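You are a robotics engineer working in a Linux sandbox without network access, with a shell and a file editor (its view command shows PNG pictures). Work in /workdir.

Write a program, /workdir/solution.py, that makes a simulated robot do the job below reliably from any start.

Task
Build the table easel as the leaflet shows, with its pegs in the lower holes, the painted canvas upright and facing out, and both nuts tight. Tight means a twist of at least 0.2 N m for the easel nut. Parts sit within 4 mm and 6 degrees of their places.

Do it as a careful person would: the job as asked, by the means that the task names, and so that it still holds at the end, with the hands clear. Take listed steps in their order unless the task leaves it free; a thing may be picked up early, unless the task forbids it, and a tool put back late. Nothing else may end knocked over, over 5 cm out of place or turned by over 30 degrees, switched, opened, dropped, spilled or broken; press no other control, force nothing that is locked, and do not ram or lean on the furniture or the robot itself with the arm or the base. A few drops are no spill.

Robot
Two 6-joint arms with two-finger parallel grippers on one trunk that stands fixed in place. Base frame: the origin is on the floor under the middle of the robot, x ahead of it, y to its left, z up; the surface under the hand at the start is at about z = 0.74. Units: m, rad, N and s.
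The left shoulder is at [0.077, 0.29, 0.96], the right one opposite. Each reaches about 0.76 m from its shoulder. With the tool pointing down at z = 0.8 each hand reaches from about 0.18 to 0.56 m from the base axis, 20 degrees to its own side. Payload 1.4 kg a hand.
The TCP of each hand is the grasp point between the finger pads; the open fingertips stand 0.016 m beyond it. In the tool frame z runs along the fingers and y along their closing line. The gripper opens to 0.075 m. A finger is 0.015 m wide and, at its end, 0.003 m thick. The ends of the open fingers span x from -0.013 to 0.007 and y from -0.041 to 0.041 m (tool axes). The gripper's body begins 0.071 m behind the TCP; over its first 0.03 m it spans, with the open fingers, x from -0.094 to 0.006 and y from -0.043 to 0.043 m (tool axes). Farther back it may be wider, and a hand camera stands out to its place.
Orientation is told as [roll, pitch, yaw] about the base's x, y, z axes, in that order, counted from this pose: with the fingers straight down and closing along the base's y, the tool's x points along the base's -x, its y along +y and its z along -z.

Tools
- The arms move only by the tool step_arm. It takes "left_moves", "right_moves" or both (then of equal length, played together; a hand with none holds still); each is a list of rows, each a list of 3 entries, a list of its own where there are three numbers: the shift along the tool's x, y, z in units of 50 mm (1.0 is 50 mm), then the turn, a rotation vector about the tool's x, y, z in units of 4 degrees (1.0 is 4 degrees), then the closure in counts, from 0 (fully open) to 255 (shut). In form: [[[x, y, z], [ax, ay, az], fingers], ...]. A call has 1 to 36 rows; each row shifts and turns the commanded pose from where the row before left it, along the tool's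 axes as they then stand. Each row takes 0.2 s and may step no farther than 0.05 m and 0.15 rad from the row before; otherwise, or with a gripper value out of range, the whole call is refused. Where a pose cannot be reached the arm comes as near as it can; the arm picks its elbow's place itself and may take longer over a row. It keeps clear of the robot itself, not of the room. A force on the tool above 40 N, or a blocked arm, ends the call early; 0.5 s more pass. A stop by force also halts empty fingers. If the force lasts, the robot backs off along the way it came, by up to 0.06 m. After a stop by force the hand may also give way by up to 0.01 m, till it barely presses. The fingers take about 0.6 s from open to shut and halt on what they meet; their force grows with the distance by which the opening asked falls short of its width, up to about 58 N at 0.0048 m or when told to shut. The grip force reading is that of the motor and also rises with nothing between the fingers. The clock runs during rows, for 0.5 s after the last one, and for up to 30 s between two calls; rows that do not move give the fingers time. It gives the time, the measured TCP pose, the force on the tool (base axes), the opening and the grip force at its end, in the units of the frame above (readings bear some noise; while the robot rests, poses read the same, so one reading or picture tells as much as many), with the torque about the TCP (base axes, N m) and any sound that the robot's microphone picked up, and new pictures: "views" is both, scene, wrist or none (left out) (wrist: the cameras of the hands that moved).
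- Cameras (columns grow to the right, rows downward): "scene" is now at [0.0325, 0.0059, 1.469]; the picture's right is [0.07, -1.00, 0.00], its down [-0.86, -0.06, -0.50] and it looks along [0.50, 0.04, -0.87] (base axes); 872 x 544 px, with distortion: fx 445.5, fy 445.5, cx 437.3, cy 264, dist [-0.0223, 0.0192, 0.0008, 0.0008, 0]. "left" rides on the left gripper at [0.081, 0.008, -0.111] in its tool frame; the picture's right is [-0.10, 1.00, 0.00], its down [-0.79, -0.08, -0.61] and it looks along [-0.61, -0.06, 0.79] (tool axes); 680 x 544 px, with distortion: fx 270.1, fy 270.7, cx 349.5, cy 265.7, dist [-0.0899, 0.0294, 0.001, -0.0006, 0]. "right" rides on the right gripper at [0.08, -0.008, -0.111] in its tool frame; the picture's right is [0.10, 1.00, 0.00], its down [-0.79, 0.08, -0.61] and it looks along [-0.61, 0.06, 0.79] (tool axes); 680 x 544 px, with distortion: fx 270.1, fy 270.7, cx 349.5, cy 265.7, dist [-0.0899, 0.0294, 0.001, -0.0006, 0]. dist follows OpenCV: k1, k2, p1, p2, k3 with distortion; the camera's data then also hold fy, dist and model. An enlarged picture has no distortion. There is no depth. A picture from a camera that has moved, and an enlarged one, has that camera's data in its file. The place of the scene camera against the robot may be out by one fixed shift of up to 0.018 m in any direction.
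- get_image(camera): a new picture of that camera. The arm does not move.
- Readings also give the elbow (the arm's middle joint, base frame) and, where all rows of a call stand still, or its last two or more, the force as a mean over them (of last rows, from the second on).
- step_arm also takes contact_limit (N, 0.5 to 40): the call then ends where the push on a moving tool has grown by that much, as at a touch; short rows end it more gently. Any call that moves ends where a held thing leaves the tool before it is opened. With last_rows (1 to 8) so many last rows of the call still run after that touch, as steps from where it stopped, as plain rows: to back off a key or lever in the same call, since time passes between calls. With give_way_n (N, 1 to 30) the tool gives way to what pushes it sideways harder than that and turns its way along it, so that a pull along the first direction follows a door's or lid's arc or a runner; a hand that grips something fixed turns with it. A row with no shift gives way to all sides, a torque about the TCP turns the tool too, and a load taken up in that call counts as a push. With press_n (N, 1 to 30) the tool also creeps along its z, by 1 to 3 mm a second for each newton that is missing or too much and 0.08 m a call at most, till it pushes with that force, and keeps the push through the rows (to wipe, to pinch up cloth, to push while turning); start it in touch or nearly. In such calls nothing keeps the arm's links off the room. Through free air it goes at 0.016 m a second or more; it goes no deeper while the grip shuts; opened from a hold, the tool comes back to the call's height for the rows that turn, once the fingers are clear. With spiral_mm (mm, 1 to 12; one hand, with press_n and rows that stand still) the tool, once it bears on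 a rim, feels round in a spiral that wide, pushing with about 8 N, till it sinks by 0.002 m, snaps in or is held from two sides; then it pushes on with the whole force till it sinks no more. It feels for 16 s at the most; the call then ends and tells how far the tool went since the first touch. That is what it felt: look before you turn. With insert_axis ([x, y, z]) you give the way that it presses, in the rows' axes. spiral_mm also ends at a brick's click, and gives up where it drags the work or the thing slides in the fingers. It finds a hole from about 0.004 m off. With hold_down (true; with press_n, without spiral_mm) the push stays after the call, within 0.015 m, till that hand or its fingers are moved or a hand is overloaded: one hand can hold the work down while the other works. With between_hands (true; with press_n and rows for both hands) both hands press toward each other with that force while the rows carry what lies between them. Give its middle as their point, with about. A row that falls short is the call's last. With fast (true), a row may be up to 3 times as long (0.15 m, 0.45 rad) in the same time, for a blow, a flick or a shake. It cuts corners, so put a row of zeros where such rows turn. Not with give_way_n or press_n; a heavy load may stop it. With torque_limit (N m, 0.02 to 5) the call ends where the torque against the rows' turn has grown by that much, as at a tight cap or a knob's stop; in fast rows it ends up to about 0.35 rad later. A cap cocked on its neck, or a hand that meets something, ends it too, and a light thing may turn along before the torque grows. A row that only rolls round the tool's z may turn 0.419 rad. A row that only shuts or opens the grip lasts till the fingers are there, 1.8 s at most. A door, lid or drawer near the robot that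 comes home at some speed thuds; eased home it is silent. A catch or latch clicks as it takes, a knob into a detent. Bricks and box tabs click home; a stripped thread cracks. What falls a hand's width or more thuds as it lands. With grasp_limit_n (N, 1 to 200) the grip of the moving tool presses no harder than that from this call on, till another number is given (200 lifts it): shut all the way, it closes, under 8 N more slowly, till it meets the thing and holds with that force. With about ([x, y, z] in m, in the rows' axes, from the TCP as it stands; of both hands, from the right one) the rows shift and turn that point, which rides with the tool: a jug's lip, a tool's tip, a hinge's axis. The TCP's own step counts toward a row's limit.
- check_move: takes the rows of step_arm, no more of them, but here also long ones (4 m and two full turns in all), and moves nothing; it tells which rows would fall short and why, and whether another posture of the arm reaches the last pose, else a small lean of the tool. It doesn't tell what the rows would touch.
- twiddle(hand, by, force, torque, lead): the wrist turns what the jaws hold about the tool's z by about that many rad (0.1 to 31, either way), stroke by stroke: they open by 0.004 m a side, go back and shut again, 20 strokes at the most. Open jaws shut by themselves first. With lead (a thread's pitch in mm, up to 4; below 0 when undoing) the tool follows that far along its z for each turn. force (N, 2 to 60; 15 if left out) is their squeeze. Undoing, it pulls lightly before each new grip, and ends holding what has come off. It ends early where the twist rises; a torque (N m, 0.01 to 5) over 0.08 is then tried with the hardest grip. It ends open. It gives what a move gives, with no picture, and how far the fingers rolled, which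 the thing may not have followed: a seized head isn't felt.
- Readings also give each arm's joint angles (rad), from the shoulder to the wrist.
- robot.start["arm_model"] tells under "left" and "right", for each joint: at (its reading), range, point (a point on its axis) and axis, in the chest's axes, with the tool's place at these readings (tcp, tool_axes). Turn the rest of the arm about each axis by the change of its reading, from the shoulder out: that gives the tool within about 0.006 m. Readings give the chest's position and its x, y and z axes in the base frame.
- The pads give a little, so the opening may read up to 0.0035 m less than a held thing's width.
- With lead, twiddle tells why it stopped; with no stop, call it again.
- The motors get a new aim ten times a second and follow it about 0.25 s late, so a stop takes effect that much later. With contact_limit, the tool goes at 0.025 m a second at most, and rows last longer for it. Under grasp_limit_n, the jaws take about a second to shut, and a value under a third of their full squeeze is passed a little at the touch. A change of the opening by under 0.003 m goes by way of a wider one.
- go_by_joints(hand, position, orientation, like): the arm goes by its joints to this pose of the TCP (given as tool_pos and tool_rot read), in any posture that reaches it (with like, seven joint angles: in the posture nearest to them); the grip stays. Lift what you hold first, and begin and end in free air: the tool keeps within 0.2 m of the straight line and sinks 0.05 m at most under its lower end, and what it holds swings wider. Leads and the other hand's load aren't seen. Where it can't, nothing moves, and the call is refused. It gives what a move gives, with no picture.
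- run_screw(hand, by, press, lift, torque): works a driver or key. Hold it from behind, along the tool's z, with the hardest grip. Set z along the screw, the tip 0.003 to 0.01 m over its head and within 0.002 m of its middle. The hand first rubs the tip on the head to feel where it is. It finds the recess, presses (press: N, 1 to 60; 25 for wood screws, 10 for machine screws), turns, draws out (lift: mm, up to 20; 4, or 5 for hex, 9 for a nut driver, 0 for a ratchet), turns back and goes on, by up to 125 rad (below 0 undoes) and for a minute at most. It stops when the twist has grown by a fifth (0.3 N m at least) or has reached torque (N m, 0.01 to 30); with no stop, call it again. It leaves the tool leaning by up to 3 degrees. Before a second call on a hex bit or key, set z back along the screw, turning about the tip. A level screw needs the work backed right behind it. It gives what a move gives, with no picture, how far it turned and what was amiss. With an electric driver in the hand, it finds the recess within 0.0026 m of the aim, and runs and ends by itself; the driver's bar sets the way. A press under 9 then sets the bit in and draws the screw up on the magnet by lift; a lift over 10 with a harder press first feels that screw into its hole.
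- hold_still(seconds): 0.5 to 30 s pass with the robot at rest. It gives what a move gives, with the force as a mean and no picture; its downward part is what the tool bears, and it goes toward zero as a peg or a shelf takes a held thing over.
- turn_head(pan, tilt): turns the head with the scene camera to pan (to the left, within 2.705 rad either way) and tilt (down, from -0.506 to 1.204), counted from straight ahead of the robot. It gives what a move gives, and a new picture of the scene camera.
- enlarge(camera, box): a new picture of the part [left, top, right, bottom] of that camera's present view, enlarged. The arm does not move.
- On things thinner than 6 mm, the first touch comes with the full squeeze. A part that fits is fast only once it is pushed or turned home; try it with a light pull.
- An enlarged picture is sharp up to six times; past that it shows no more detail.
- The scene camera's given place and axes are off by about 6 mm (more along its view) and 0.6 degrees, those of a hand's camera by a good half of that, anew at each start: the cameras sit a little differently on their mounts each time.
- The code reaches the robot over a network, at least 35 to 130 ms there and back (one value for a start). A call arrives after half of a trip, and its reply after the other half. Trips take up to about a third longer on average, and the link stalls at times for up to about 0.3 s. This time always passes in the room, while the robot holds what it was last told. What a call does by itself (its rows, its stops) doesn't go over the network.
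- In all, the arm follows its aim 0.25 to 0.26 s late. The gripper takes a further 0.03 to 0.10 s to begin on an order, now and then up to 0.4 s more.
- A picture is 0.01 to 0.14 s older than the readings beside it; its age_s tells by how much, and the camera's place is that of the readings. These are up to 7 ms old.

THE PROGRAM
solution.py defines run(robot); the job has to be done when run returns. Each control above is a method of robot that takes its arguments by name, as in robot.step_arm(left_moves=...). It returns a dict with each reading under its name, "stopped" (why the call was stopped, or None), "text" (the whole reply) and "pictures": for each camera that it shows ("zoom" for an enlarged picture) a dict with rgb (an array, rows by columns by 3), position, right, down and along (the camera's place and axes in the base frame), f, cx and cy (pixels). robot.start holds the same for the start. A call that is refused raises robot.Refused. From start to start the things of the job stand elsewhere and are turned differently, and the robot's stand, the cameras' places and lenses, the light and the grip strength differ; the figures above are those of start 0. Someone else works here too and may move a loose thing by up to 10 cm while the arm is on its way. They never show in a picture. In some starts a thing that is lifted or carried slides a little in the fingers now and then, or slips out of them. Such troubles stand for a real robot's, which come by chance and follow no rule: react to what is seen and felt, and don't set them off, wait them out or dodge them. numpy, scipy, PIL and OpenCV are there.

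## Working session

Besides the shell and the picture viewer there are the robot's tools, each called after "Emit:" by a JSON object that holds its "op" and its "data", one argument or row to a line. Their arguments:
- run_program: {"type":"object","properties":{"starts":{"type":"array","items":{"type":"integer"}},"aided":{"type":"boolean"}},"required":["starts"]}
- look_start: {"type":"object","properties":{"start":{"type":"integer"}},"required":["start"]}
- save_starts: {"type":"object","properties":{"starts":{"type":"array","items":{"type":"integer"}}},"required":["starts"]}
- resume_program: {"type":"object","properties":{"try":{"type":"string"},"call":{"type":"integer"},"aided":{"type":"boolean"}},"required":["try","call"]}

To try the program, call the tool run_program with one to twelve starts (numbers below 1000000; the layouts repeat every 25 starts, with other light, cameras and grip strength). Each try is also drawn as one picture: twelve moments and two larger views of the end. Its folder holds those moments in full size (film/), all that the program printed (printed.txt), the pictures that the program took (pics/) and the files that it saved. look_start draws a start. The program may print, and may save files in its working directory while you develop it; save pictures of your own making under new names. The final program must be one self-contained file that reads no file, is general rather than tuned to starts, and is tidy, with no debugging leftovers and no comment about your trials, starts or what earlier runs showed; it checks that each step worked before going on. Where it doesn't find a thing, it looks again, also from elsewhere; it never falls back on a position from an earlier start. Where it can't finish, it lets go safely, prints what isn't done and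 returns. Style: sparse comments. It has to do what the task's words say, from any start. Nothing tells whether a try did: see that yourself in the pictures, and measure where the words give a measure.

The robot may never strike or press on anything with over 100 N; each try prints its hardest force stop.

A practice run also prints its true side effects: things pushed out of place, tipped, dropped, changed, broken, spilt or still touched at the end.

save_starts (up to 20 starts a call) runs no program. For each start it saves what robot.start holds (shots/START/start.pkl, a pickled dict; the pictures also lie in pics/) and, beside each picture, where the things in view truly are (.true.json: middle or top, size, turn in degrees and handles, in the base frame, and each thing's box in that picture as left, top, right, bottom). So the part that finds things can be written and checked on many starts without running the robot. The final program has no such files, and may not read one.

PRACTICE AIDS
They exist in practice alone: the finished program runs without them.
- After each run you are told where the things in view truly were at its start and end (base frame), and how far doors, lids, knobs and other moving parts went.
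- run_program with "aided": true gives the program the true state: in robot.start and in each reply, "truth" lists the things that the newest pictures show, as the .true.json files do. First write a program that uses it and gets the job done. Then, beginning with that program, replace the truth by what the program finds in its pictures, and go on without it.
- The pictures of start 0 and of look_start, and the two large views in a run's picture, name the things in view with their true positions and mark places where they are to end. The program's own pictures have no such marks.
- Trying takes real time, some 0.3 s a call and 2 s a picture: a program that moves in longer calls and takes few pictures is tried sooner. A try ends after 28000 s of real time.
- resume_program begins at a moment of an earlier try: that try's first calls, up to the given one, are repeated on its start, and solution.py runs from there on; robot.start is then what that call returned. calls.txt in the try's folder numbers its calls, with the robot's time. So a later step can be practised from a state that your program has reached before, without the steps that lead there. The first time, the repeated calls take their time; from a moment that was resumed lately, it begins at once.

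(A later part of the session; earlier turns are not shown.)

```bash
cd /workdir/dev; cat job.py
```

```text
from handle import *


PLAYS = {'foot': adjoint(mm(0, 60.8)) @ spread((0.3, 0.3, 0.1), (0.1, 0.1, 1)) @ adjoint(mm(0, 60.8)).T,
         'upright': spread(0.6, (1.3, 1.3, 1.5)), 'peg': spread(1, (3, 0.1, 3)), 'ledge': spread(1, 2), 'canvas': spread(3, 2),
         'head': spread(2, 2), 'nut': spread(2, 2)}
FINGERTIP = (-0.003, 0, 0.016)
TRIES = 0.0005 * np.array([(0, 0), (0, 0), (1, 1), (0, 0), (-1, -1), (1, -1), (0, 0), (-1, 1), (2, 0), (-2, 0), (0, 2), (0, -2)])


class Job(Handler):
    """Builds the easel, slot by slot."""

    pressing = None

    def prepare(self):
        for arm in self.arms:
            T = self.parking(arm)
            self.call('go_by_joints', hand=arm.name, position=T[:3, 3].tolist(), orientation=euler_of(T))
            arm.command = ik(arm.side, T)
        self.survey()
        self.mark('surveyed')
        for arm in self.arms:
            self.calibrate(arm)
            self.park(arm)
        self.site = self.choose_site()
        self.slots = easel_slots(1 if self.site[0, 0] > 0 else -1)
        self.note('site', self.site[:3, 3], yaw_of(self.site))
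        self.mark('prepared')

    def mark(self, name):
        pass

    def slot_for(self, part):
        return next(s for s in self.slots if s.kind == part.kind and s.part is None)

    def shift_aside(self, part, endings):
        starts = self.holds(part.kind, part.world, self.pairs(part.kind), [part])
        found = self.stopover(part, starts, endings)
        if found is None:
            raise Trouble('there is no place to put the %s down' % part.kind)
        arm, grasp, W = found
        self.note('aside', part.kind, arm.name, W[:3, 3], yaw_of(W))
        self.park(self.other(arm))
        self.take(arm, part, grasp)
        self.put_down(arm, W)
        self.mark('aside')

    def fetch(self, slot):
        """Brings a part for the slot into a hand, in a grasp that can put it in."""
        endings = self.endings(slot, self.easel)
        for _ in range(4):
            choices = [(cost + endings[arm, grasp.final], part, arm, grasp) for part in self.loose(slot.kind)
                       for (arm, grasp), cost in self.holds(part.kind, part.world, endings, [part]).items()]
            if choices:
                cost, part, arm, grasp = min(choices, key=lambda c: c[0])
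                self.note('fetch', part.kind, arm.name, cost, len(choices), grasp.T[:3, 3], grasp.T[:3, 2])
                self.park(self.other(arm))
                self.take(arm, part, grasp)
                return arm
            self.shift_aside(self.loose(slot.kind)[0], endings)
        raise Trouble('no grasp was found for the %s' % slot.kind)

    def turned(self, arm, slot):
        """Gives the held part the axes of the best of the turns in which it can go into its slot."""
        room = Room(arm, self.built_before(slot, self.easel))
        self.belief.turn(arm.held, inv(slot.best_turn(room, self.easel, inv(arm.held.T), arm.width + 0.01)))

    def lay_rail(self, arm, slot):
        part = arm.held
        self.put_down(arm, self.site)
        slot.part = part
        self.belief.insist(part, None, pose(rz(yaw_of(part.world)), (*part.world[:2, 3], TABLE)), spread((300, 300, 0.2), (0.1, 0.1, 300)))

    def guide(self, slot, base=None, tilt=0.):
        """How the held part is led in: by its key, or tilted, by its hole for one of two bases."""
        self.slot, self.base, self.tilt = slot, base, pose(ry(tilt))
        self.key = slot.key if base is None else shift((inv(slot.T) @ base.T)[0, 3]) @ slot.key

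    def aim(self, out=0., aside=(0, 0)):
        """The pose for the key on the parts that it goes on, drawn out by some way."""
        slot = self.slot
        K = slot.T @ self.key @ shift(z=out)
        if len(slot.on) == 1:
            return slot.on[0].part.world @ inv(slot.on[0].T) @ K @ shift(*aside)
        ends = {s: s.part.world @ shift(z=(inv(s.T) @ K)[2, 3]) for s in slot.on}
        a, b = ends.values()
        x = unit(a[:3, 3] - b[:3, 3])
        y = unit(np.cross(a[:3, 2] + b[:3, 2], x))
        return pose(np.array([x, y, np.cross(x, y)]).T, ends.get(self.base, (a + b) / 2)[:3, 3]) @ shift(*aside)

    def tool_at(self, arm, out=0., aside=(0, 0)):
        return self.aim(out, aside) @ self.tilt @ inv(arm.held.T @ self.key)

    def miss(self, arm):
        """How the held part's key lies to its way in: aside, still to go, and turned."""
        K = arm.held.world @ self.key @ inv(self.tilt)
        out = offset(self.aim(), K)[2]
        return offset(self.aim(out), K) + np.r_[0, 0, out, 0, 0, 0]

    def shaken(self, size=1.):
        """Takes in that the easel may have slid on the table, and its uprights rocked in their sockets."""
        self.belief.loosen(self.slots[0].part, spread((size, size, 0), (0, 0, 0.6 * size)))
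        for slot in self.slots:
            if slot.part and slot.kind == 'upright':
                self.belief.loosen(slot.part, spread(0.05, np.array([0.25, 0.4, 0.3]) * size + (size > 1) * 0.5), slot.part.world @ mm(z=14))

    def relocate(self):
        """Finds the easel again after it may have been pushed some way."""
        self.belief.loosen(self.slots[0].part, spread((10, 10, 0), (0, 0, 5)))
        built = [s.part for s in self.slots if s.part]
        good = self.look(None, [built], apply(self.easel, (0, -0.04, 0.06)), 0.4)[0].good
        self.note('relocate', good, self.easel[:3, 3], yaw_of(self.easel))
        return good

    def beside(self, arm, poses):
        """The room that is left for the other arm while this one goes through some poses."""
        swept = [arm.balls(q) for q in (arm.solve(T, -1) for T in [arm.T] + poses) if q is not None]
        swept += [moved(T, self.load(arm)) + (0, 0, 0, 0.008) for T in poses if arm.held]
        return Room(self.other(arm), self.solids(), np.vstack(swept))

    def steady(self, room, foot, force):
        """Holds the easel down by a foot, with shut fingers."""
        arm = room.arm
        costs = [(room.cost(shift(z=0.005) @ foot.world @ g.T, 0) + g.cost, k) for k, g in enumerate(PRESSES)]
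        for cost, k in sorted(costs)[:30]:
            T = shift(z=0.005) @ foot.world @ PRESSES[k].T
            above = room.way_out(T, 0) if cost < NEVER and room.gap(arm.solve(T), 0) > 0.002 else None
            if above is not None and self.room(arm).route(arm.q, arm.solve(above), arm.opening) is not None:
                break
        else:
            return False
        self.note('steady', arm.name, cost, PRESSES[k].T[:3, 3], PRESSES[k].T[:3, 2])
        self.go(arm, arm.solve(above), 0.004)
        self.glance(arm)
        T = foot.world @ PRESSES[k].T
        arm.line(shift(z=0.006) @ T)
        arm.settle(shift(z=0.004) @ T, 1.5, 1, 2)
        arm.push([T] * 2, -0.3 * force * EZ, FINGERTIP)
        arm.push([T] * 2, -force * EZ, FINGERTIP)
        self.note('presses', offset(T, arm.T), arm.force)
        self.pressing = arm
        return True

    def unsteady(self):
        arm, self.pressing = self.pressing, None
        if arm:
            arm.push([arm.T] * 2, 0 * EZ, FINGERTIP)
            T = shift(z=0.005) @ arm.T
            away = self.room(arm).way_out(T, 0)
            arm.follow(arm.steps(T) + arm.steps(T @ shift(z=-0.04) if away is None else away, start=T))

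    def observers(self, arm, out):
        """The cameras that are to watch a part go in; the other hand comes to help where its view adds much."""
        other, room = self.other(arm), self.beside(arm, [self.tool_at(arm, z) for z in np.linspace(out, 0, 3 + int(out / 0.025))])
        if self.slot.kind == 'peg' and self.steady(room, self.slot.on[0].on[0].part, 8):
            return [arm, None, other]
        weights = np.array([1, 1, 0.2, 0.02 ** 2, 0.02 ** 2, 0.02 ** 2])
        q = self.vantage(other, [arm.held] + [s.part for s in self.slot.on], self.aim(out), self.slot.span, weights, room)
        if q is None or self.room(other).route(other.q, q, WIDEST) is None:
            return [arm, None]
        self.go(other, q, WIDEST)
        self.glance(other)
        return [arm, None, other]

    def inspect(self, arm, out):
        """Looks at the held part and the parts that it goes on."""
        slot = self.slot
        parts = [arm.held] + [s.part for s in slot.on]
        middle = self.aim(out) @ inv(self.key) @ slot.key @ shift(z=min(0, slot.mouth - out) * (out > slot.mouth))
        seen, missed = self.watch(self.eyes, parts, middle, slot.span)
        self.note('seen', self.miss(arm), len(seen), len(missed))
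        if missed - {arm.held}:
            self.relocate()
            seen, missed = self.watch(self.eyes, parts, middle, slot.span)
        if not seen >= ({self.base.part} if self.base else set(parts[1:])) or (missed and out > slot.mouth):
            raise Trouble('the %s and its place are not both to be seen' % slot.kind)
        return self.miss(arm)

    def align(self, arm, out, within=1.):
        """Looks and corrects till the held part is on its way in, some way out."""
        for _ in range(4):
            miss = self.inspect(arm, out)
            if np.abs(miss[:2]).max() * 1000 < within and np.abs(miss[3:]).max() < 0.02:
                return
            arm.settle(self.tool_at(arm, out), (within / 2, within / 2, 1.5), 0.5, 2, arm.held.T @ self.key)

    def shove(self, arm, out, force, wiggle=0.):
        """Moves the held part along its way in and pushes, rocking it by wiggle degrees; gives how far it still has to go."""
        key, goal, start = arm.held.T @ self.key, self.aim(out) @ self.tilt, self.miss(arm)[2]
        poses = [self.aim(z) @ self.tilt for z in np.linspace(start, out, int(abs(start - out) / 0.005) + 2)[1:]] + [goal] * 2
        if wiggle:
            sway = [math.radians(wiggle) * np.array([math.cos(t), math.sin(t), 0.6 * math.sin(1.5 * t)]) for t in np.arange(10) * 1.2]
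            poses += [goal @ pose(rot(v)) for v in sway] + [goal] * 2
        arm.push([K @ inv(key) for K in poses], -force * goal[:3, 2], key[:3, 3])
        self.note('shove', out * 1000, force, wiggle, self.miss(arm), arm.force)
        return self.miss(arm)[2]

    def enter(self, arm, depth=0.0055, above=0.003):
        """Tries the part at the mouth, a little elsewhere each time, till it goes in."""
        mouth, level = self.slot.mouth, self.slot.kind == 'peg'
        for k, aside in enumerate(TRIES):
            arm.line(self.tool_at(arm, mouth + above, aside), 0.03, False)
            if k % 3 == 0:
                self.shaken(0.5 * (k > 0))
                self.align(arm, mouth + above)
            self.note('settle', arm.settle(self.tool_at(arm, mouth + above, aside), (0.4, 0.4, 1.5), 0.5, 4, arm.held.T @ self.key))
            arm.line(self.tool_at(arm, mouth - depth, aside), 0.015, False)
            self.note('peck', self.miss(arm))
            if self.miss(arm)[2] > mouth - 0.0035:
                self.shove(arm, mouth - depth, 2.5 if self.pressing else 1.2, 0.7)
            if level:
                self.shaken(1.5)
                self.inspect(arm, mouth)
            if self.miss(arm)[2] < mouth - 0.003:
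                return
        raise Trouble('the %s does not go in' % self.slot.kind)

    def home(self, arm, force):
        """Pushes a part that has entered all the way in."""
        while (stage := self.miss(arm)[2] - 0.025) > 0.008:
            if self.shove(arm, stage, 0.5) > stage + 0.006 and self.shove(arm, stage, force, 1) > stage + 0.006:
                raise Trouble('the %s sticks on its way' % self.slot.kind)
        left = self.shove(arm, 0, min(1, force / 2))
        for share, wiggle in ((0.5, 0), (1, 1), (1, 2)):
            if left > 0.0012:
                left = self.shove(arm, 0, share * force, wiggle)
        if left > 0.003:
            raise Trouble('the %s does not go home' % self.slot.kind)

    def present(self, arm, slot):
        """Carries the held part to just before its slot, and sets the cameras on it."""
        self.guide(slot)
        self.go(arm, arm.solve(self.aim() @ inv(slot.key) @ slot.shifts[0] @ inv(arm.held.T), 0))
        self.shaken()
        self.glance(arm, arm.held)
        self.eyes = self.observers(arm, slot.mouth + 0.003)
        self.mark('over ' + slot.kind)

    def release(self, arm, slot):
        """Lets go of a part in its slot and checks that it stays there."""
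        part, parent = arm.held, slot.on[0] if slot.kind in ('upright', 'peg') else self.slots[0]
        self.shove(arm, 0, 0)
        self.let_go(arm, 0.008)
        self.unsteady()
        self.shaken()
        self.belief.attach(part, parent.part)
        if slot.kind == 'upright':
            part.T = part.T @ mm(z=14) @ pose(rx(-0.018)) @ mm(z=-14)
        self.glance(arm, part)
        place = self.aim() @ inv(self.key)
        self.note('placed', offset(place, part.world))
        slot.part = part
        self.belief.insist(part, parent.part, inv(parent.part.world) @ place, PLAYS[slot.kind])

    def lay_foot(self, arm, slot):
        self.enter(arm)
        self.home(arm, 4)

    lay_upright = lay_foot

    def lay_peg(self, arm, slot):
        self.enter(arm)
        for _ in range(3):
            self.shove(arm, -0.001, (0.5, 2, 3)[_], _)
            self.shaken(1.5)
            if self.inspect(arm, slot.mouth)[2] < 0.001:
                return
        raise Trouble('the peg does not go home')

    def lay_ledge(self, arm, slot):
        """Tilted a little, it takes the upright far from the hand first, and then leads that one along."""
        hand = inv(arm.held.T)[0, 3]
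        far, near = sorted(slot.on, key=lambda s: s.T[0, 3] * hand)
        for base in (far, near):
            self.guide(slot, base, math.copysign(0.075, far.T[0, 3]))
            self.enter(arm, above=0.003 if base is far else 0.002)
        self.guide(slot)
        self.home(arm, 2.5)

    lay_head = lay_ledge

    def lay_canvas(self, arm, slot):
        arm.line(self.tool_at(arm, 0.013, (0, -0.004)))
        self.inspect(arm, 0.013)
        arm.settle(self.tool_at(arm, 0.013, (0, -0.003)), (1.5, 1, 1.5), 0.7, 3, arm.held.T)
        arm.line(self.tool_at(arm, 0.003, (0, -0.002)), 0.02, False)
        self.home(arm, 2)

    def fill(self, slot):
        while slot.kind == 'rail' and not any(a.held for a in self.arms):
            blockers = self.blockers(self.site)
            if not blockers:
                break
            self.shift_aside(blockers[0], self.endings(self.slot_for(blockers[0]), self.site))
        arm = next((a for a in self.arms if a.held), None)
        if arm is None:
            arm = self.fetch(slot)
            self.turned(arm, slot)
            self.mark('holds ' + slot.kind)
        if slot.on and getattr(self, 'slot', None) is not slot:
            self.present(arm, slot)
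        getattr(self, 'lay_' + slot.kind)(arm, slot)
        if slot.on:
            self.release(arm, slot)
        self.mark('done ' + slot.kind)

    def build(self):
        if self.site is None:
            self.prepare()
        for slot in self.slots:
            while slot.part is None:
                try:
                    if self.unsure and not any(a.held for a in self.arms):
                        self.review()
                    self.fill(slot)
                except Moved as trouble:
                    self.note('moved', trouble)
                    self.tries = getattr(self, 'tries', 0) + 1
                    if self.tries > 4:
                        raise
                    self.review()
```

```bash
cd /workdir/dev; cat handle.py arm.py
```

```text
from plan import *


class Moved(Trouble):
    pass


class Handler(Planner):
    """Looks at parts, takes them and puts them down."""

    unsure = False

    def load(self, arm):
        return moved(arm.held.T, SKIN[arm.held.kind]) if arm.held else None

    def go(self, arm, q, opening=None):
        """Takes an arm to joint angles, clear of everything."""
        route = self.room(arm).route(arm.q, q, arm.opening if opening is None else max(opening, arm.opening), self.load(arm))
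        if route is None:
            raise Trouble('there is no way for the %s arm' % arm.name)
        arm.travel(route, None if opening is None else closure(opening))

    def parking(self, arm):
        return pose(rz(1.2 * arm.side) @ DOWN, (0.13, 0.56 * arm.side, 0.98))

    def park(self, arm):
        if gap(arm.T, self.parking(arm))[0] > 0.05:
            self.go(arm, arm.solve(self.parking(arm), -1))

    def glance(self, arm, first=None):
        """Looks through a hand's camera at all that it shows, and gives the fits."""
        view, fits = self.shoot(arm), {}
        for thing in sorted(self.showing(view, self.things), key=lambda t: (t is first, -t.shape.radius)):
            fit = fits[thing] = self.sight(view, [thing], 0.6 if thing in self.boards else 0.72, thing in self.boards)
            if fit.count > 40 and fit.quality < 0.4 and thing in self.loose():
                self.unsure = True
        return fits

    def lens(self, arm):
        return self.lenses[arm.name if arm else 'scene']

    def zoom(self, arm, T, at, span):
        return float(np.clip(self.lens(arm)['size'][1] * apply(inv(T), at)[2] / self.lens(arm)['f'] / span, 1.05, 6))

    def look(self, arm, groups, at, span):
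        """An enlarged look at a point, span wide, through a hand's camera or the head's."""
        view = self.shoot(arm, at, self.zoom(arm, (arm.camera if arm else self.head).world, at, span))
        return [self.sight(view, group) for group in groups]

    def prospect(self, arm, parts, K, span, q=None):
        """The doubt that a look would leave about each part, in the axes of the pose K; with q, from those joint angles."""
        T = self.head.world if arm is None else arm.camera.world if q is None else arm.pose(q) @ arm.camera.T
        view = Outlook(self.lens(arm), Frame(T), K[:3, 3], self.zoom(arm, T, K[:3, 3], span))
        bodies = [(SAME, Balls(a.balls(q if a is arm else None))) for a in self.arms]
        doubts = []
        for part in parts:
            t = Trace(view, K, [part.solid], [o.solid for o in self.things if o is not part] + bodies, 14.)
            if len(t) < 10:
                doubts.append(spread(50, 1.5))
                continue
            J = t.rates(t.n)
            doubts.append(np.linalg.inv(J.T @ J / max(1., len(t) / 30.) ** 0.5 + np.linalg.inv(spread(50, 1.5))) + self.blur(view, K, t.P))
        return doubts

    def vantage(self, arm, parts, K, span, weights, room):
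        """Joint angles from which a hand's camera best shows how the parts lie to each other, beside the other cameras."""
        known = sum(np.linalg.inv(sum(self.prospect(eye, parts, K, span))) for eye in (self.other(arm), None))
        rng, best = np.random.default_rng(2), (math.sqrt(weights @ np.diag(np.linalg.inv(known))), None)
        before, count = best[0], 0
        heading = math.atan2(K[1, 3] - 0.3 * arm.side, K[0, 3] - 0.06)
        for _ in range(700):
            yaw, pitch, swing, roll = rng.uniform((-0.5, -1.4, -1.2, -1.9), (0.5, 0, 1.2, 1.9))
            R = rz(heading + yaw) @ ry(pitch) @ rx(swing) @ rz(roll) @ DOWN
            subject = apply(arm.camera.T, unit(rng.uniform((-0.8, -0.75, 1), (0.8, 0.1, 1))) * rng.uniform(0.12, 0.26))
            q = arm.solve(pose(R, K[:3, 3] - R @ subject), 0.1)
            if q is None or room.gap(q, WIDEST) < 0.025:
                continue
            doubt = np.linalg.inv(known + np.linalg.inv(sum(self.prospect(arm, parts, K, span, q))))
            best = min(best, (math.sqrt(weights @ np.diag(doubt)) + 1e-4 * np.abs(q - arm.q) @ LEVER, q), key=lambda b: b[0])
            count += 1
            if count == 45:
                break
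        self.note('vantage', before * 1000, best[0] * 1000, count)
        return best[1] if before > 0.0004 and best[0] < 0.8 * before else None

    def watch(self, eyes, parts, K, span):
        """Looks at parts around the pose K through the cameras that show them; gives those seen, and those missed."""
        seen, missed = set(), set()
        for eye in eyes:
            shown = [p for p, d in zip(parts, self.prospect(eye, parts, K, span)) if d[0, 0] < 0.04 ** 2]
            if len(shown) > 1 or (shown and eye and eye.held):
                for part, fit in zip(shown, self.look(eye, [[p] for p in shown], K[:3, 3], span)):
                    (seen if fit.good else missed if fit.count > 20 else set()).add(part)
        return seen, missed - seen

    def review(self):
        """Looks over the whole table and finds the parts that have moved."""
        for arm in self.arms:
            self.park(arm)
        view, lost = self.survey_view(), []
        for thing in self.loose():
            if thing.parent is None:
                self.belief.loosen(thing, spread(1.5, 1), thing.world @ shift(*thing.shape.centre))
                fit = self.sight(view, [thing])
                if not fit.good and fit.count > 25:
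                    lost.append(thing)
        found = self.discover(view, [t.kind for t in lost], lost=lost) if lost else []
        self.note('review', [t.kind for t in lost], [t.middle for t in found])
        self.unsure = False

    def calibrate(self, arm):
        """Learns an arm's errors from looks at the things on its side."""
        board = self.boards[arm.side < 0].world[:3, 3]
        for x, y, z, yaw, pitch, roll in ((-0.06, 0, 0.93, 0, 15, 0), (-0.08, -0.07, 0.88, -65, 10, 15), (-0.09, -0.14, 0.9, 20, 30, -20)):
            R = ry(-math.radians(pitch)) @ rx(math.radians(roll) * arm.side) @ rz(math.radians(yaw) * arm.side) @ DOWN
            for up in (0, 0.03, 0.06):
                q = arm.solve(pose(R, (min(board[0], 0.48) + x, board[1] + y * arm.side, z + up)))
                if q is not None and self.room(arm).gap(q, WIDEST) > 0.03:
                    self.go(arm, q)
                    self.glance(arm)
                    break

    def take(self, arm, part, grasp):
        """Grips a part after a close look at it, and lifts it."""
        above = self.room(arm).way_out(part.world @ grasp.T, grasp.open)
        if above is None:
            self.park(self.other(arm))
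            above = self.room(arm).way_out(part.world @ grasp.T, grasp.open)
        if above is None:
            raise Moved('the %s is not to be reached' % part.kind)
        self.go(arm, arm.solve(above), grasp.open + 0.008)
        self.belief.loosen(part, spread(1, 0.7), part.world @ shift(*part.shape.centre))
        fits = self.glance(arm, part)
        if part not in fits or not fits[part].good or self.unsure:
            raise Moved('a part is not where it was')
        self.look(arm, [[part]], (part.world @ grasp.T)[:3, 3], min(0.16, 4 * part.shape.radius))
        room, goal = self.room(arm), part.world @ grasp.T
        rise = next((z for z in np.arange(0, 0.004, 0.0005) if room.cost(shift(z=z) @ goal, grasp.open) < NEVER), None)
        above = None if rise is None else room.way_out(shift(z=rise) @ goal, grasp.open)
        if above is None:
            raise Moved('the %s lies otherwise than it seemed' % part.kind)
        goal = shift(z=rise) @ goal
        near = blend(goal, above, 0.45)
        arm.follow(arm.steps(near), True, closure(grasp.open))
        arm.settle(near, (2, 1.5, 2), 1.2, 3)
        arm.line(goal, 0.04)
        miss = arm.settle(goal, (1.2, 1.5, 1.2), 1.2, 3)
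        self.note('take', part.kind, miss)
        if np.abs(miss[:3]).max() > 0.004:
            arm.line(above)
            raise Moved('the fingers did not get around the %s' % part.kind)
        arm.grip(0, 9 if grasp.skew else 45)
        self.note('width', arm.opening, grasp.width)
        if not -0.005 < arm.opening - grasp.width < 0.003 + 0.025 * grasp.skew:
            arm.grip(grasp.open)
            arm.line(above)
            raise Moved('the fingers missed the %s' % part.kind)
        up = self.lift(self.room(arm, [part]), part.kind, part.world, grasp)
        up = shift(z=0.03) @ arm.T if up is None else up @ inv(part.world @ grasp.T) @ arm.T
        arm.held, arm.width = part, grasp.width - 0.001
        self.belief.attach(part, arm.tool)
        arm.line(up, 0.04)
        if grasp.skew:
            arm.grip(0, 45)
            self.note('width', arm.opening, grasp.width)
            part.T = inv(grasp.final.T) @ grasp.T @ part.T
        self.held_flat(arm, grasp)
        self.look(arm, [[part]], arm.T[:3, 3], min(0.2, 4 * part.shape.radius))

    def held_flat(self, arm, grasp):
        """Takes in that the pads have drawn the part in between them."""
        M, loose = adjoint(grasp.final.T), 1 + 8 * grasp.skew
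        self.belief.loosen(arm.held, spread((0.7 * loose, 3, 0.7 * loose), (4, 1.5 * loose, 4)), arm.T)
        self.belief.insist(arm.held, arm.tool, inv(grasp.final.T), M @ spread((300, 0.4 * loose, 300), (0.8 * loose, 300, 0.8 * loose)) @ M.T)

    def let_go(self, arm, spare=0.012):
        """Opens the fingers and backs off."""
        part = arm.held
        self.belief.attach(part, None)
        self.belief.loosen(part, spread(1, 1), arm.T)
        arm.held, opening = None, arm.width + 0.002 + spare
        arm.grip(opening)
        room = self.room(arm)
        away = room.way_out(arm.T, opening)
        if away is None:
            away = room.way_out(arm.T, opening, far=0.03)
        arm.line(arm.T @ shift(z=-0.03) if away is None else away)

    def put_down(self, arm, W):
        """Lays the held part at W, where it rests on the table or a board."""
        part = arm.held
        grasp = Grasp((0, 0, 0), EY, -EZ, 0, arm.width * 1000)
        grasp.T = inv(part.T)
        above = self.lift(self.room(arm), part.kind, W, grasp)
        if above is None:
            raise Trouble('the %s cannot be put there' % part.kind)
        self.go(arm, arm.solve(above))
        self.glance(arm, part)
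        near = shift(z=0.008) @ W @ inv(part.T)
        arm.line(near)
        arm.settle(near, 2, 0.8, 3, part.T)
        arm.line(shift(z=-0.0015) @ W @ inv(part.T), 0.03, False)
        self.note('down', offset(W, part.world))
        self.let_go(arm)
        self.glance(arm, part)
        self.ground(part)
from belief import *
from body import *
from vision import camera_pose

STIFFNESS = np.array([80, 80, 80, 10, 10, 10.])
FRICTION = np.array([4.0, 11.5, 8.5, 5.5, 5.5, 6.5]) / 1000
BACKLASH = np.array([2.4, 0.6, 0.2, 0.5, 1.2, 1.5]) / 1000
DROOP = np.array([0, 0.4, 0.5, 2, 1.3, 1.5]) / 1000
GIVE = np.array([0, 0.7, 0.6, 5, 7, 1]) / 1000
PLAY = np.diag((np.array([0.9, 0.7, 0.7, 1.0, 1.1, 1.5]) / 1000) ** 2)
LINK_MASS = np.triu(np.tile([1.47, 0.98, 0.47, 0.4, 0.75], (6, 1)), -1)
MASS = {'rail': 0.06, 'foot': 0.07, 'upright': 0.03, 'peg': 0.025, 'ledge': 0.075, 'canvas': 0.1, 'head': 0.06, 'nut': 0.04}
LEVER = np.array([0.55, 0.55, 0.45, 0.3, 0.24, 0.16])
WIDEST = 0.075


def closure(opening):
    return round(255 * (1 - min(opening, WIDEST) / WIDEST))


class Trouble(Exception):
    pass


class Slipped(Trouble):
    pass


class JointError(Frame):
    """What the joints' true angles have beyond their readings."""

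    def __init__(self, arm, parent):
        super().__init__(np.eye(4), parent)
        self.arm, self.q = arm, np.zeros(6)

    def twists(self):
        _, P, A = chain(self.arm.side, self.arm.q)
        return adjoint(self.arm.base.T) @ np.vstack([np.cross(P, A).T, A.T])

    def bump(self, d):
        self.q = self.q + d
        self.arm.refresh()


class Arm:
    """Moves by true joint angles q; the commands make up for the readings' errors, friction and load."""

    def __init__(self, bench, name, start):
        self.bench, self.name, self.side = bench, name, SIDE[name]
        belief, shoulder = bench.belief, shift(0.06, 0.3 * self.side, 0.92)
        self.base = belief.add(Frame(shoulder @ pose(ry(-0.013)) @ inv(shoulder)), 0)
        belief.loosen(self.base, spread((13, 6, 3), (0.25, 0.35, 0.1)), shoulder)
        self.zero = belief.add(JointError(self, self.base), np.diag(np.array([0.012, 0.008, 0.008, 0.05, 0.04, 0.05]) ** 2))
        self.tool = belief.add(JointError(self, self.zero), PLAY)
        mount = inv(read_pose(start, name)) @ camera_pose(start['pictures'][name])
        self.camera = belief.add(Frame(mount, self.tool), spread((2.5, 2.5, 3.5), 0.25))
        self.held, self.width, self.fingers, self.command = None, 0., 0, None
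        self.slack, self.lag = np.zeros(6), {1: FRICTION.copy(), -1: -FRICTION}
        self.read = read_joints(start, name)
        self.take(start)

    def take(self, reply):
        T, q = read_pose(reply, self.name), read_joints(reply, self.name)
        here = fk(self.side, q)
        weight = np.repeat([4., 0.8], 3)
        J = jacobian(self.side, q) * weight[:, None]
        miss = np.r_[T[:3, 3] - here[:3, 3], rotvec(T[:3, :3] @ here[:3, :3].T)] * weight
        q = q + np.linalg.solve(J.T @ J + np.eye(6), J.T @ miss)
        keep = np.full(6, math.exp(-np.abs(q - self.read).max() / 0.06))
        self.bench.belief.fade(self.tool, keep, PLAY)
        self.tool.q = self.tool.q * keep
        self.slack = np.clip(self.slack - (q - self.read), -BACKLASH, BACKLASH)
        self.read, self.opening = q, reply[self.name + '_gripper_width']
        self.force, self.angles = np.array(reply[self.name + '_wrist_force']), list(reply[self.name + '_joint angles'])
        self.refresh()

    def lagging(self):
        return np.zeros(6) if self.command is None else self.command - self.read + self.load(self.read) / STIFFNESS

    def bearing(self):
        """The joint torques with which the arm pushes on something."""
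        lag = self.lagging()
        return STIFFNESS * (lag - np.clip(lag, -1.3 * FRICTION, 1.3 * FRICTION))

    def refresh(self):
        self.q = self.read + self.error(self.read + self.zero.q, self.bearing()) + self.slack
        self.tool.T = fk(self.side, self.q)

    def error(self, q, bearing=0.):
        T, P, A = chain(self.side, q)
        centres = np.array([(P[1] + P[2]) / 2, (P[2] + P[3]) / 2, P[3], P[4], apply(T, (-0.04, 0, -0.1))])
        moment = LINK_MASS @ centres - LINK_MASS.sum(1)[:, None] * P
        torque = 9.81 * (A[:, 1] * moment[:, 0] - A[:, 0] * moment[:, 1]) + self.load(q) - bearing
        return self.zero.q + self.tool.q + GIVE * torque + DROOP * np.tanh(torque / 0.05)

    def torques(self, q, force, point):
        """The joint torques of a force at a point of the tool frame."""
        T, P, A = chain(self.side, q)
        return np.cross(A, apply(T, point) - P) @ force

    def load(self, q):
        if not self.held:
            return np.zeros(6)
        return self.torques(q, -9.81 * MASS[self.held.kind] * EZ, apply(self.held.T, self.held.shape.centre))

    @property
    def T(self):
        return self.tool.world

    def pose(self, q):
        return self.base.T @ fk(self.side, q)

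    def solve(self, T, margin=0.03):
        q = ik(self.side, inv(self.base.T) @ T, margin)
        if q is not None and margin >= 0 and ((q - self.zero.q < LOW + margin) | (q - self.zero.q > HIGH - margin)).any():
            return None
        return q

    def balls(self, q=None, opening=None):
        q = self.q if q is None else q
        hand = hand_balls(self.opening if opening is None else opening)
        return np.vstack([moved(self.pose(q), hand), moved(self.base.T, link_balls(self.side, q))])

    def send(self, commands, fingers=None, **options):
        """Plays joint commands as rows, and gives the last reply."""
        self.fingers = self.fingers if fingers is None else fingers
        poses = [fk(self.side, self.command)]
        for q in commands:
            T = fk(self.side, q)
            n = int(max(np.divide(gap(poses[-1], T), (0.048, 0.145)))) + 1
            poses += [fk(self.side, self.command + (q - self.command) * k / n) for k in range(1, n + 1)]
            self.command = q
        rows = [row_between(A, B, self.fingers) for A, B in zip(poses, poses[1:])]
        for k in range(0, len(rows), 36):
            reply = self.bench.call('step_arm', **{self.name + '_moves': rows[k:k + 36]}, **options)
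            if 'out of reach' in reply['text']:
                reply['stopped'] = reply['stopped'] or 'out of reach'
            if reply['stopped']:
                self.command = None
                break
        return reply

    def anchor(self, again=False):
        """Makes the command known again: where the arm stands if it is lost, else where it ought to be."""
        if self.command is None or again:
            if self.command is None:
                self.command = np.clip(self.read, LOW + 0.01, HIGH - 0.01)
            T, before = fk(self.side, self.command), self.read
            self.bench.call('go_by_joints', hand=self.name, position=T[:3, 3].tolist(), orientation=euler_of(T), like=self.angles)
            if np.abs(self.read - before).max() > 0.006:
                self.bench.note('anchor', self.name, np.round((self.read - before) * 1000).tolist(), np.round(self.read, 2).tolist())

    def aims(self, path):
        """The commands that lead through true joint angles, and the way that each joint last went."""
        commands, way, at = [], np.zeros(6), self.q
        for q in path:
            turn = np.where(np.abs(q - at) > 0.0015, np.sign(q - at), 0)
            way, at = np.where(turn != 0, turn, way), np.where(turn != 0, q, at)
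            lag = np.select([way > 0, way < 0], [self.lag[1], self.lag[-1]], (self.lag[1] + self.lag[-1]) / 2)
            slack = np.where(way != 0, -way * BACKLASH, self.slack)
            commands.append(np.clip(q - self.error(q) - slack + lag - self.load(q) / STIFFNESS, LOW + 0.005, HIGH - 0.005))
        return commands, way

    def follow(self, path, free=True, fingers=None):
        self.anchor()
        before, start = self.read, self.q
        commands, way = self.aims(path)
        reply = self.send(commands + commands[-1:], fingers)
        self.check(reply)
        if free:
            if len(path) > 12 or (np.abs(self.lagging() - way * FRICTION) > 0.005 + FRICTION * (1.4 - np.abs(way) * 0.7)).any():
                self.anchor(True)
            lag, stuck = self.lagging(), np.abs(self.read - before) < 0.3 * np.abs(path[-1] - start)
            for sign in (1, -1):
                gain = np.where((way == sign) & (np.abs(lag - sign * FRICTION) < 0.016), 0.3 + 0.4 * stuck, 0)
                self.lag[sign] = self.lag[sign] + gain * (lag - self.lag[sign])
            self.slack = np.where((way != 0) & (np.abs(self.read - before) > 0.02), -way * BACKLASH, self.slack)
            self.refresh()

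    def check(self, reply):
        if self.held and self.opening < self.width - 0.006:
            raise Slipped('the %s slipped out of the fingers' % self.held.kind)
        if reply['stopped']:
            raise Trouble('the %s arm was stopped: %s' % (self.name, reply['stopped']))

    def travel(self, route, fingers=None):
        path = []
        for a, b in zip(route, route[1:]):
            n = int(max(np.abs(b - a) @ LEVER / 0.045, np.abs(b - a).sum() / 0.16)) + 2
            t = np.arange(1, n + 1) / n
            path += list(a + np.outer(0.6 * t + 0.2 - 0.2 * np.cos(np.pi * t), b - a))
        self.follow(path, True, fingers)

    def steps(self, goal, speed=0.06, start=None):
        """True joint angles along a straight line to the goal pose, one for each row."""
        start = self.T if start is None else start
        far, turn = gap(start, goal)
        n = int(max(far / (0.2 * speed), turn / 0.08)) + 1
        path = [self.solve(blend(start, goal, k / n), -1) for k in range(1, n + 1)]
        if any(q is None for q in path):
            raise Trouble('a move of the %s arm is out of reach' % self.name)
        return path

    def line(self, goal, speed=0.06, free=True):
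        self.follow(self.steps(goal, speed), free)

    def settle(self, goal, mm_within, deg_within=0.8, tries=5, at=None):
        """Corrects till the point at (a pose in the tool frame) is within the limits, along its own axes, of where the goal puts it."""
        at = np.eye(4) if at is None else at
        for _ in range(tries + 1):
            miss = offset(goal @ at, self.T @ at)
            if (np.abs(miss[:3]) * 1000 <= mm_within).all() and (np.degrees(np.abs(miss[3:])) <= deg_within).all() or _ == tries:
                return miss
            self.line(goal)

    def push(self, poses, force, point, moment=np.zeros(3)):
        """Leads the tool through poses while a point of it (tool frame) pushes with a force and twists with a moment."""
        self.anchor()
        path = [self.solve(T, -1) for T in poses]
        if any(q is None for q in path):
            raise Trouble('a move of the %s arm is out of reach' % self.name)
        more = (self.torques(path[-1], force, point) + chain(self.side, path[-1])[2] @ moment) * (1 / STIFFNESS + GIVE)
        self.check(self.send([q + more for q in self.aims(path)[0]]))

    def rest(self):
        """The command under which the arm bears on nothing."""
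        return self.read + (self.lag[1] + self.lag[-1]) / 2 - self.load(self.q) / STIFFNESS

    def grip(self, opening, force=200):
        """Opens to a width, or shuts with a force if that is 0."""
        self.anchor()
        self.send([self.rest()] * 2, closure(opening), grasp_limit_n=force)
        for _ in range(4):
            before = self.opening
            self.anchor()
            self.send([self.command])
            if abs(self.opening - before) < 0.0004:
                break
```

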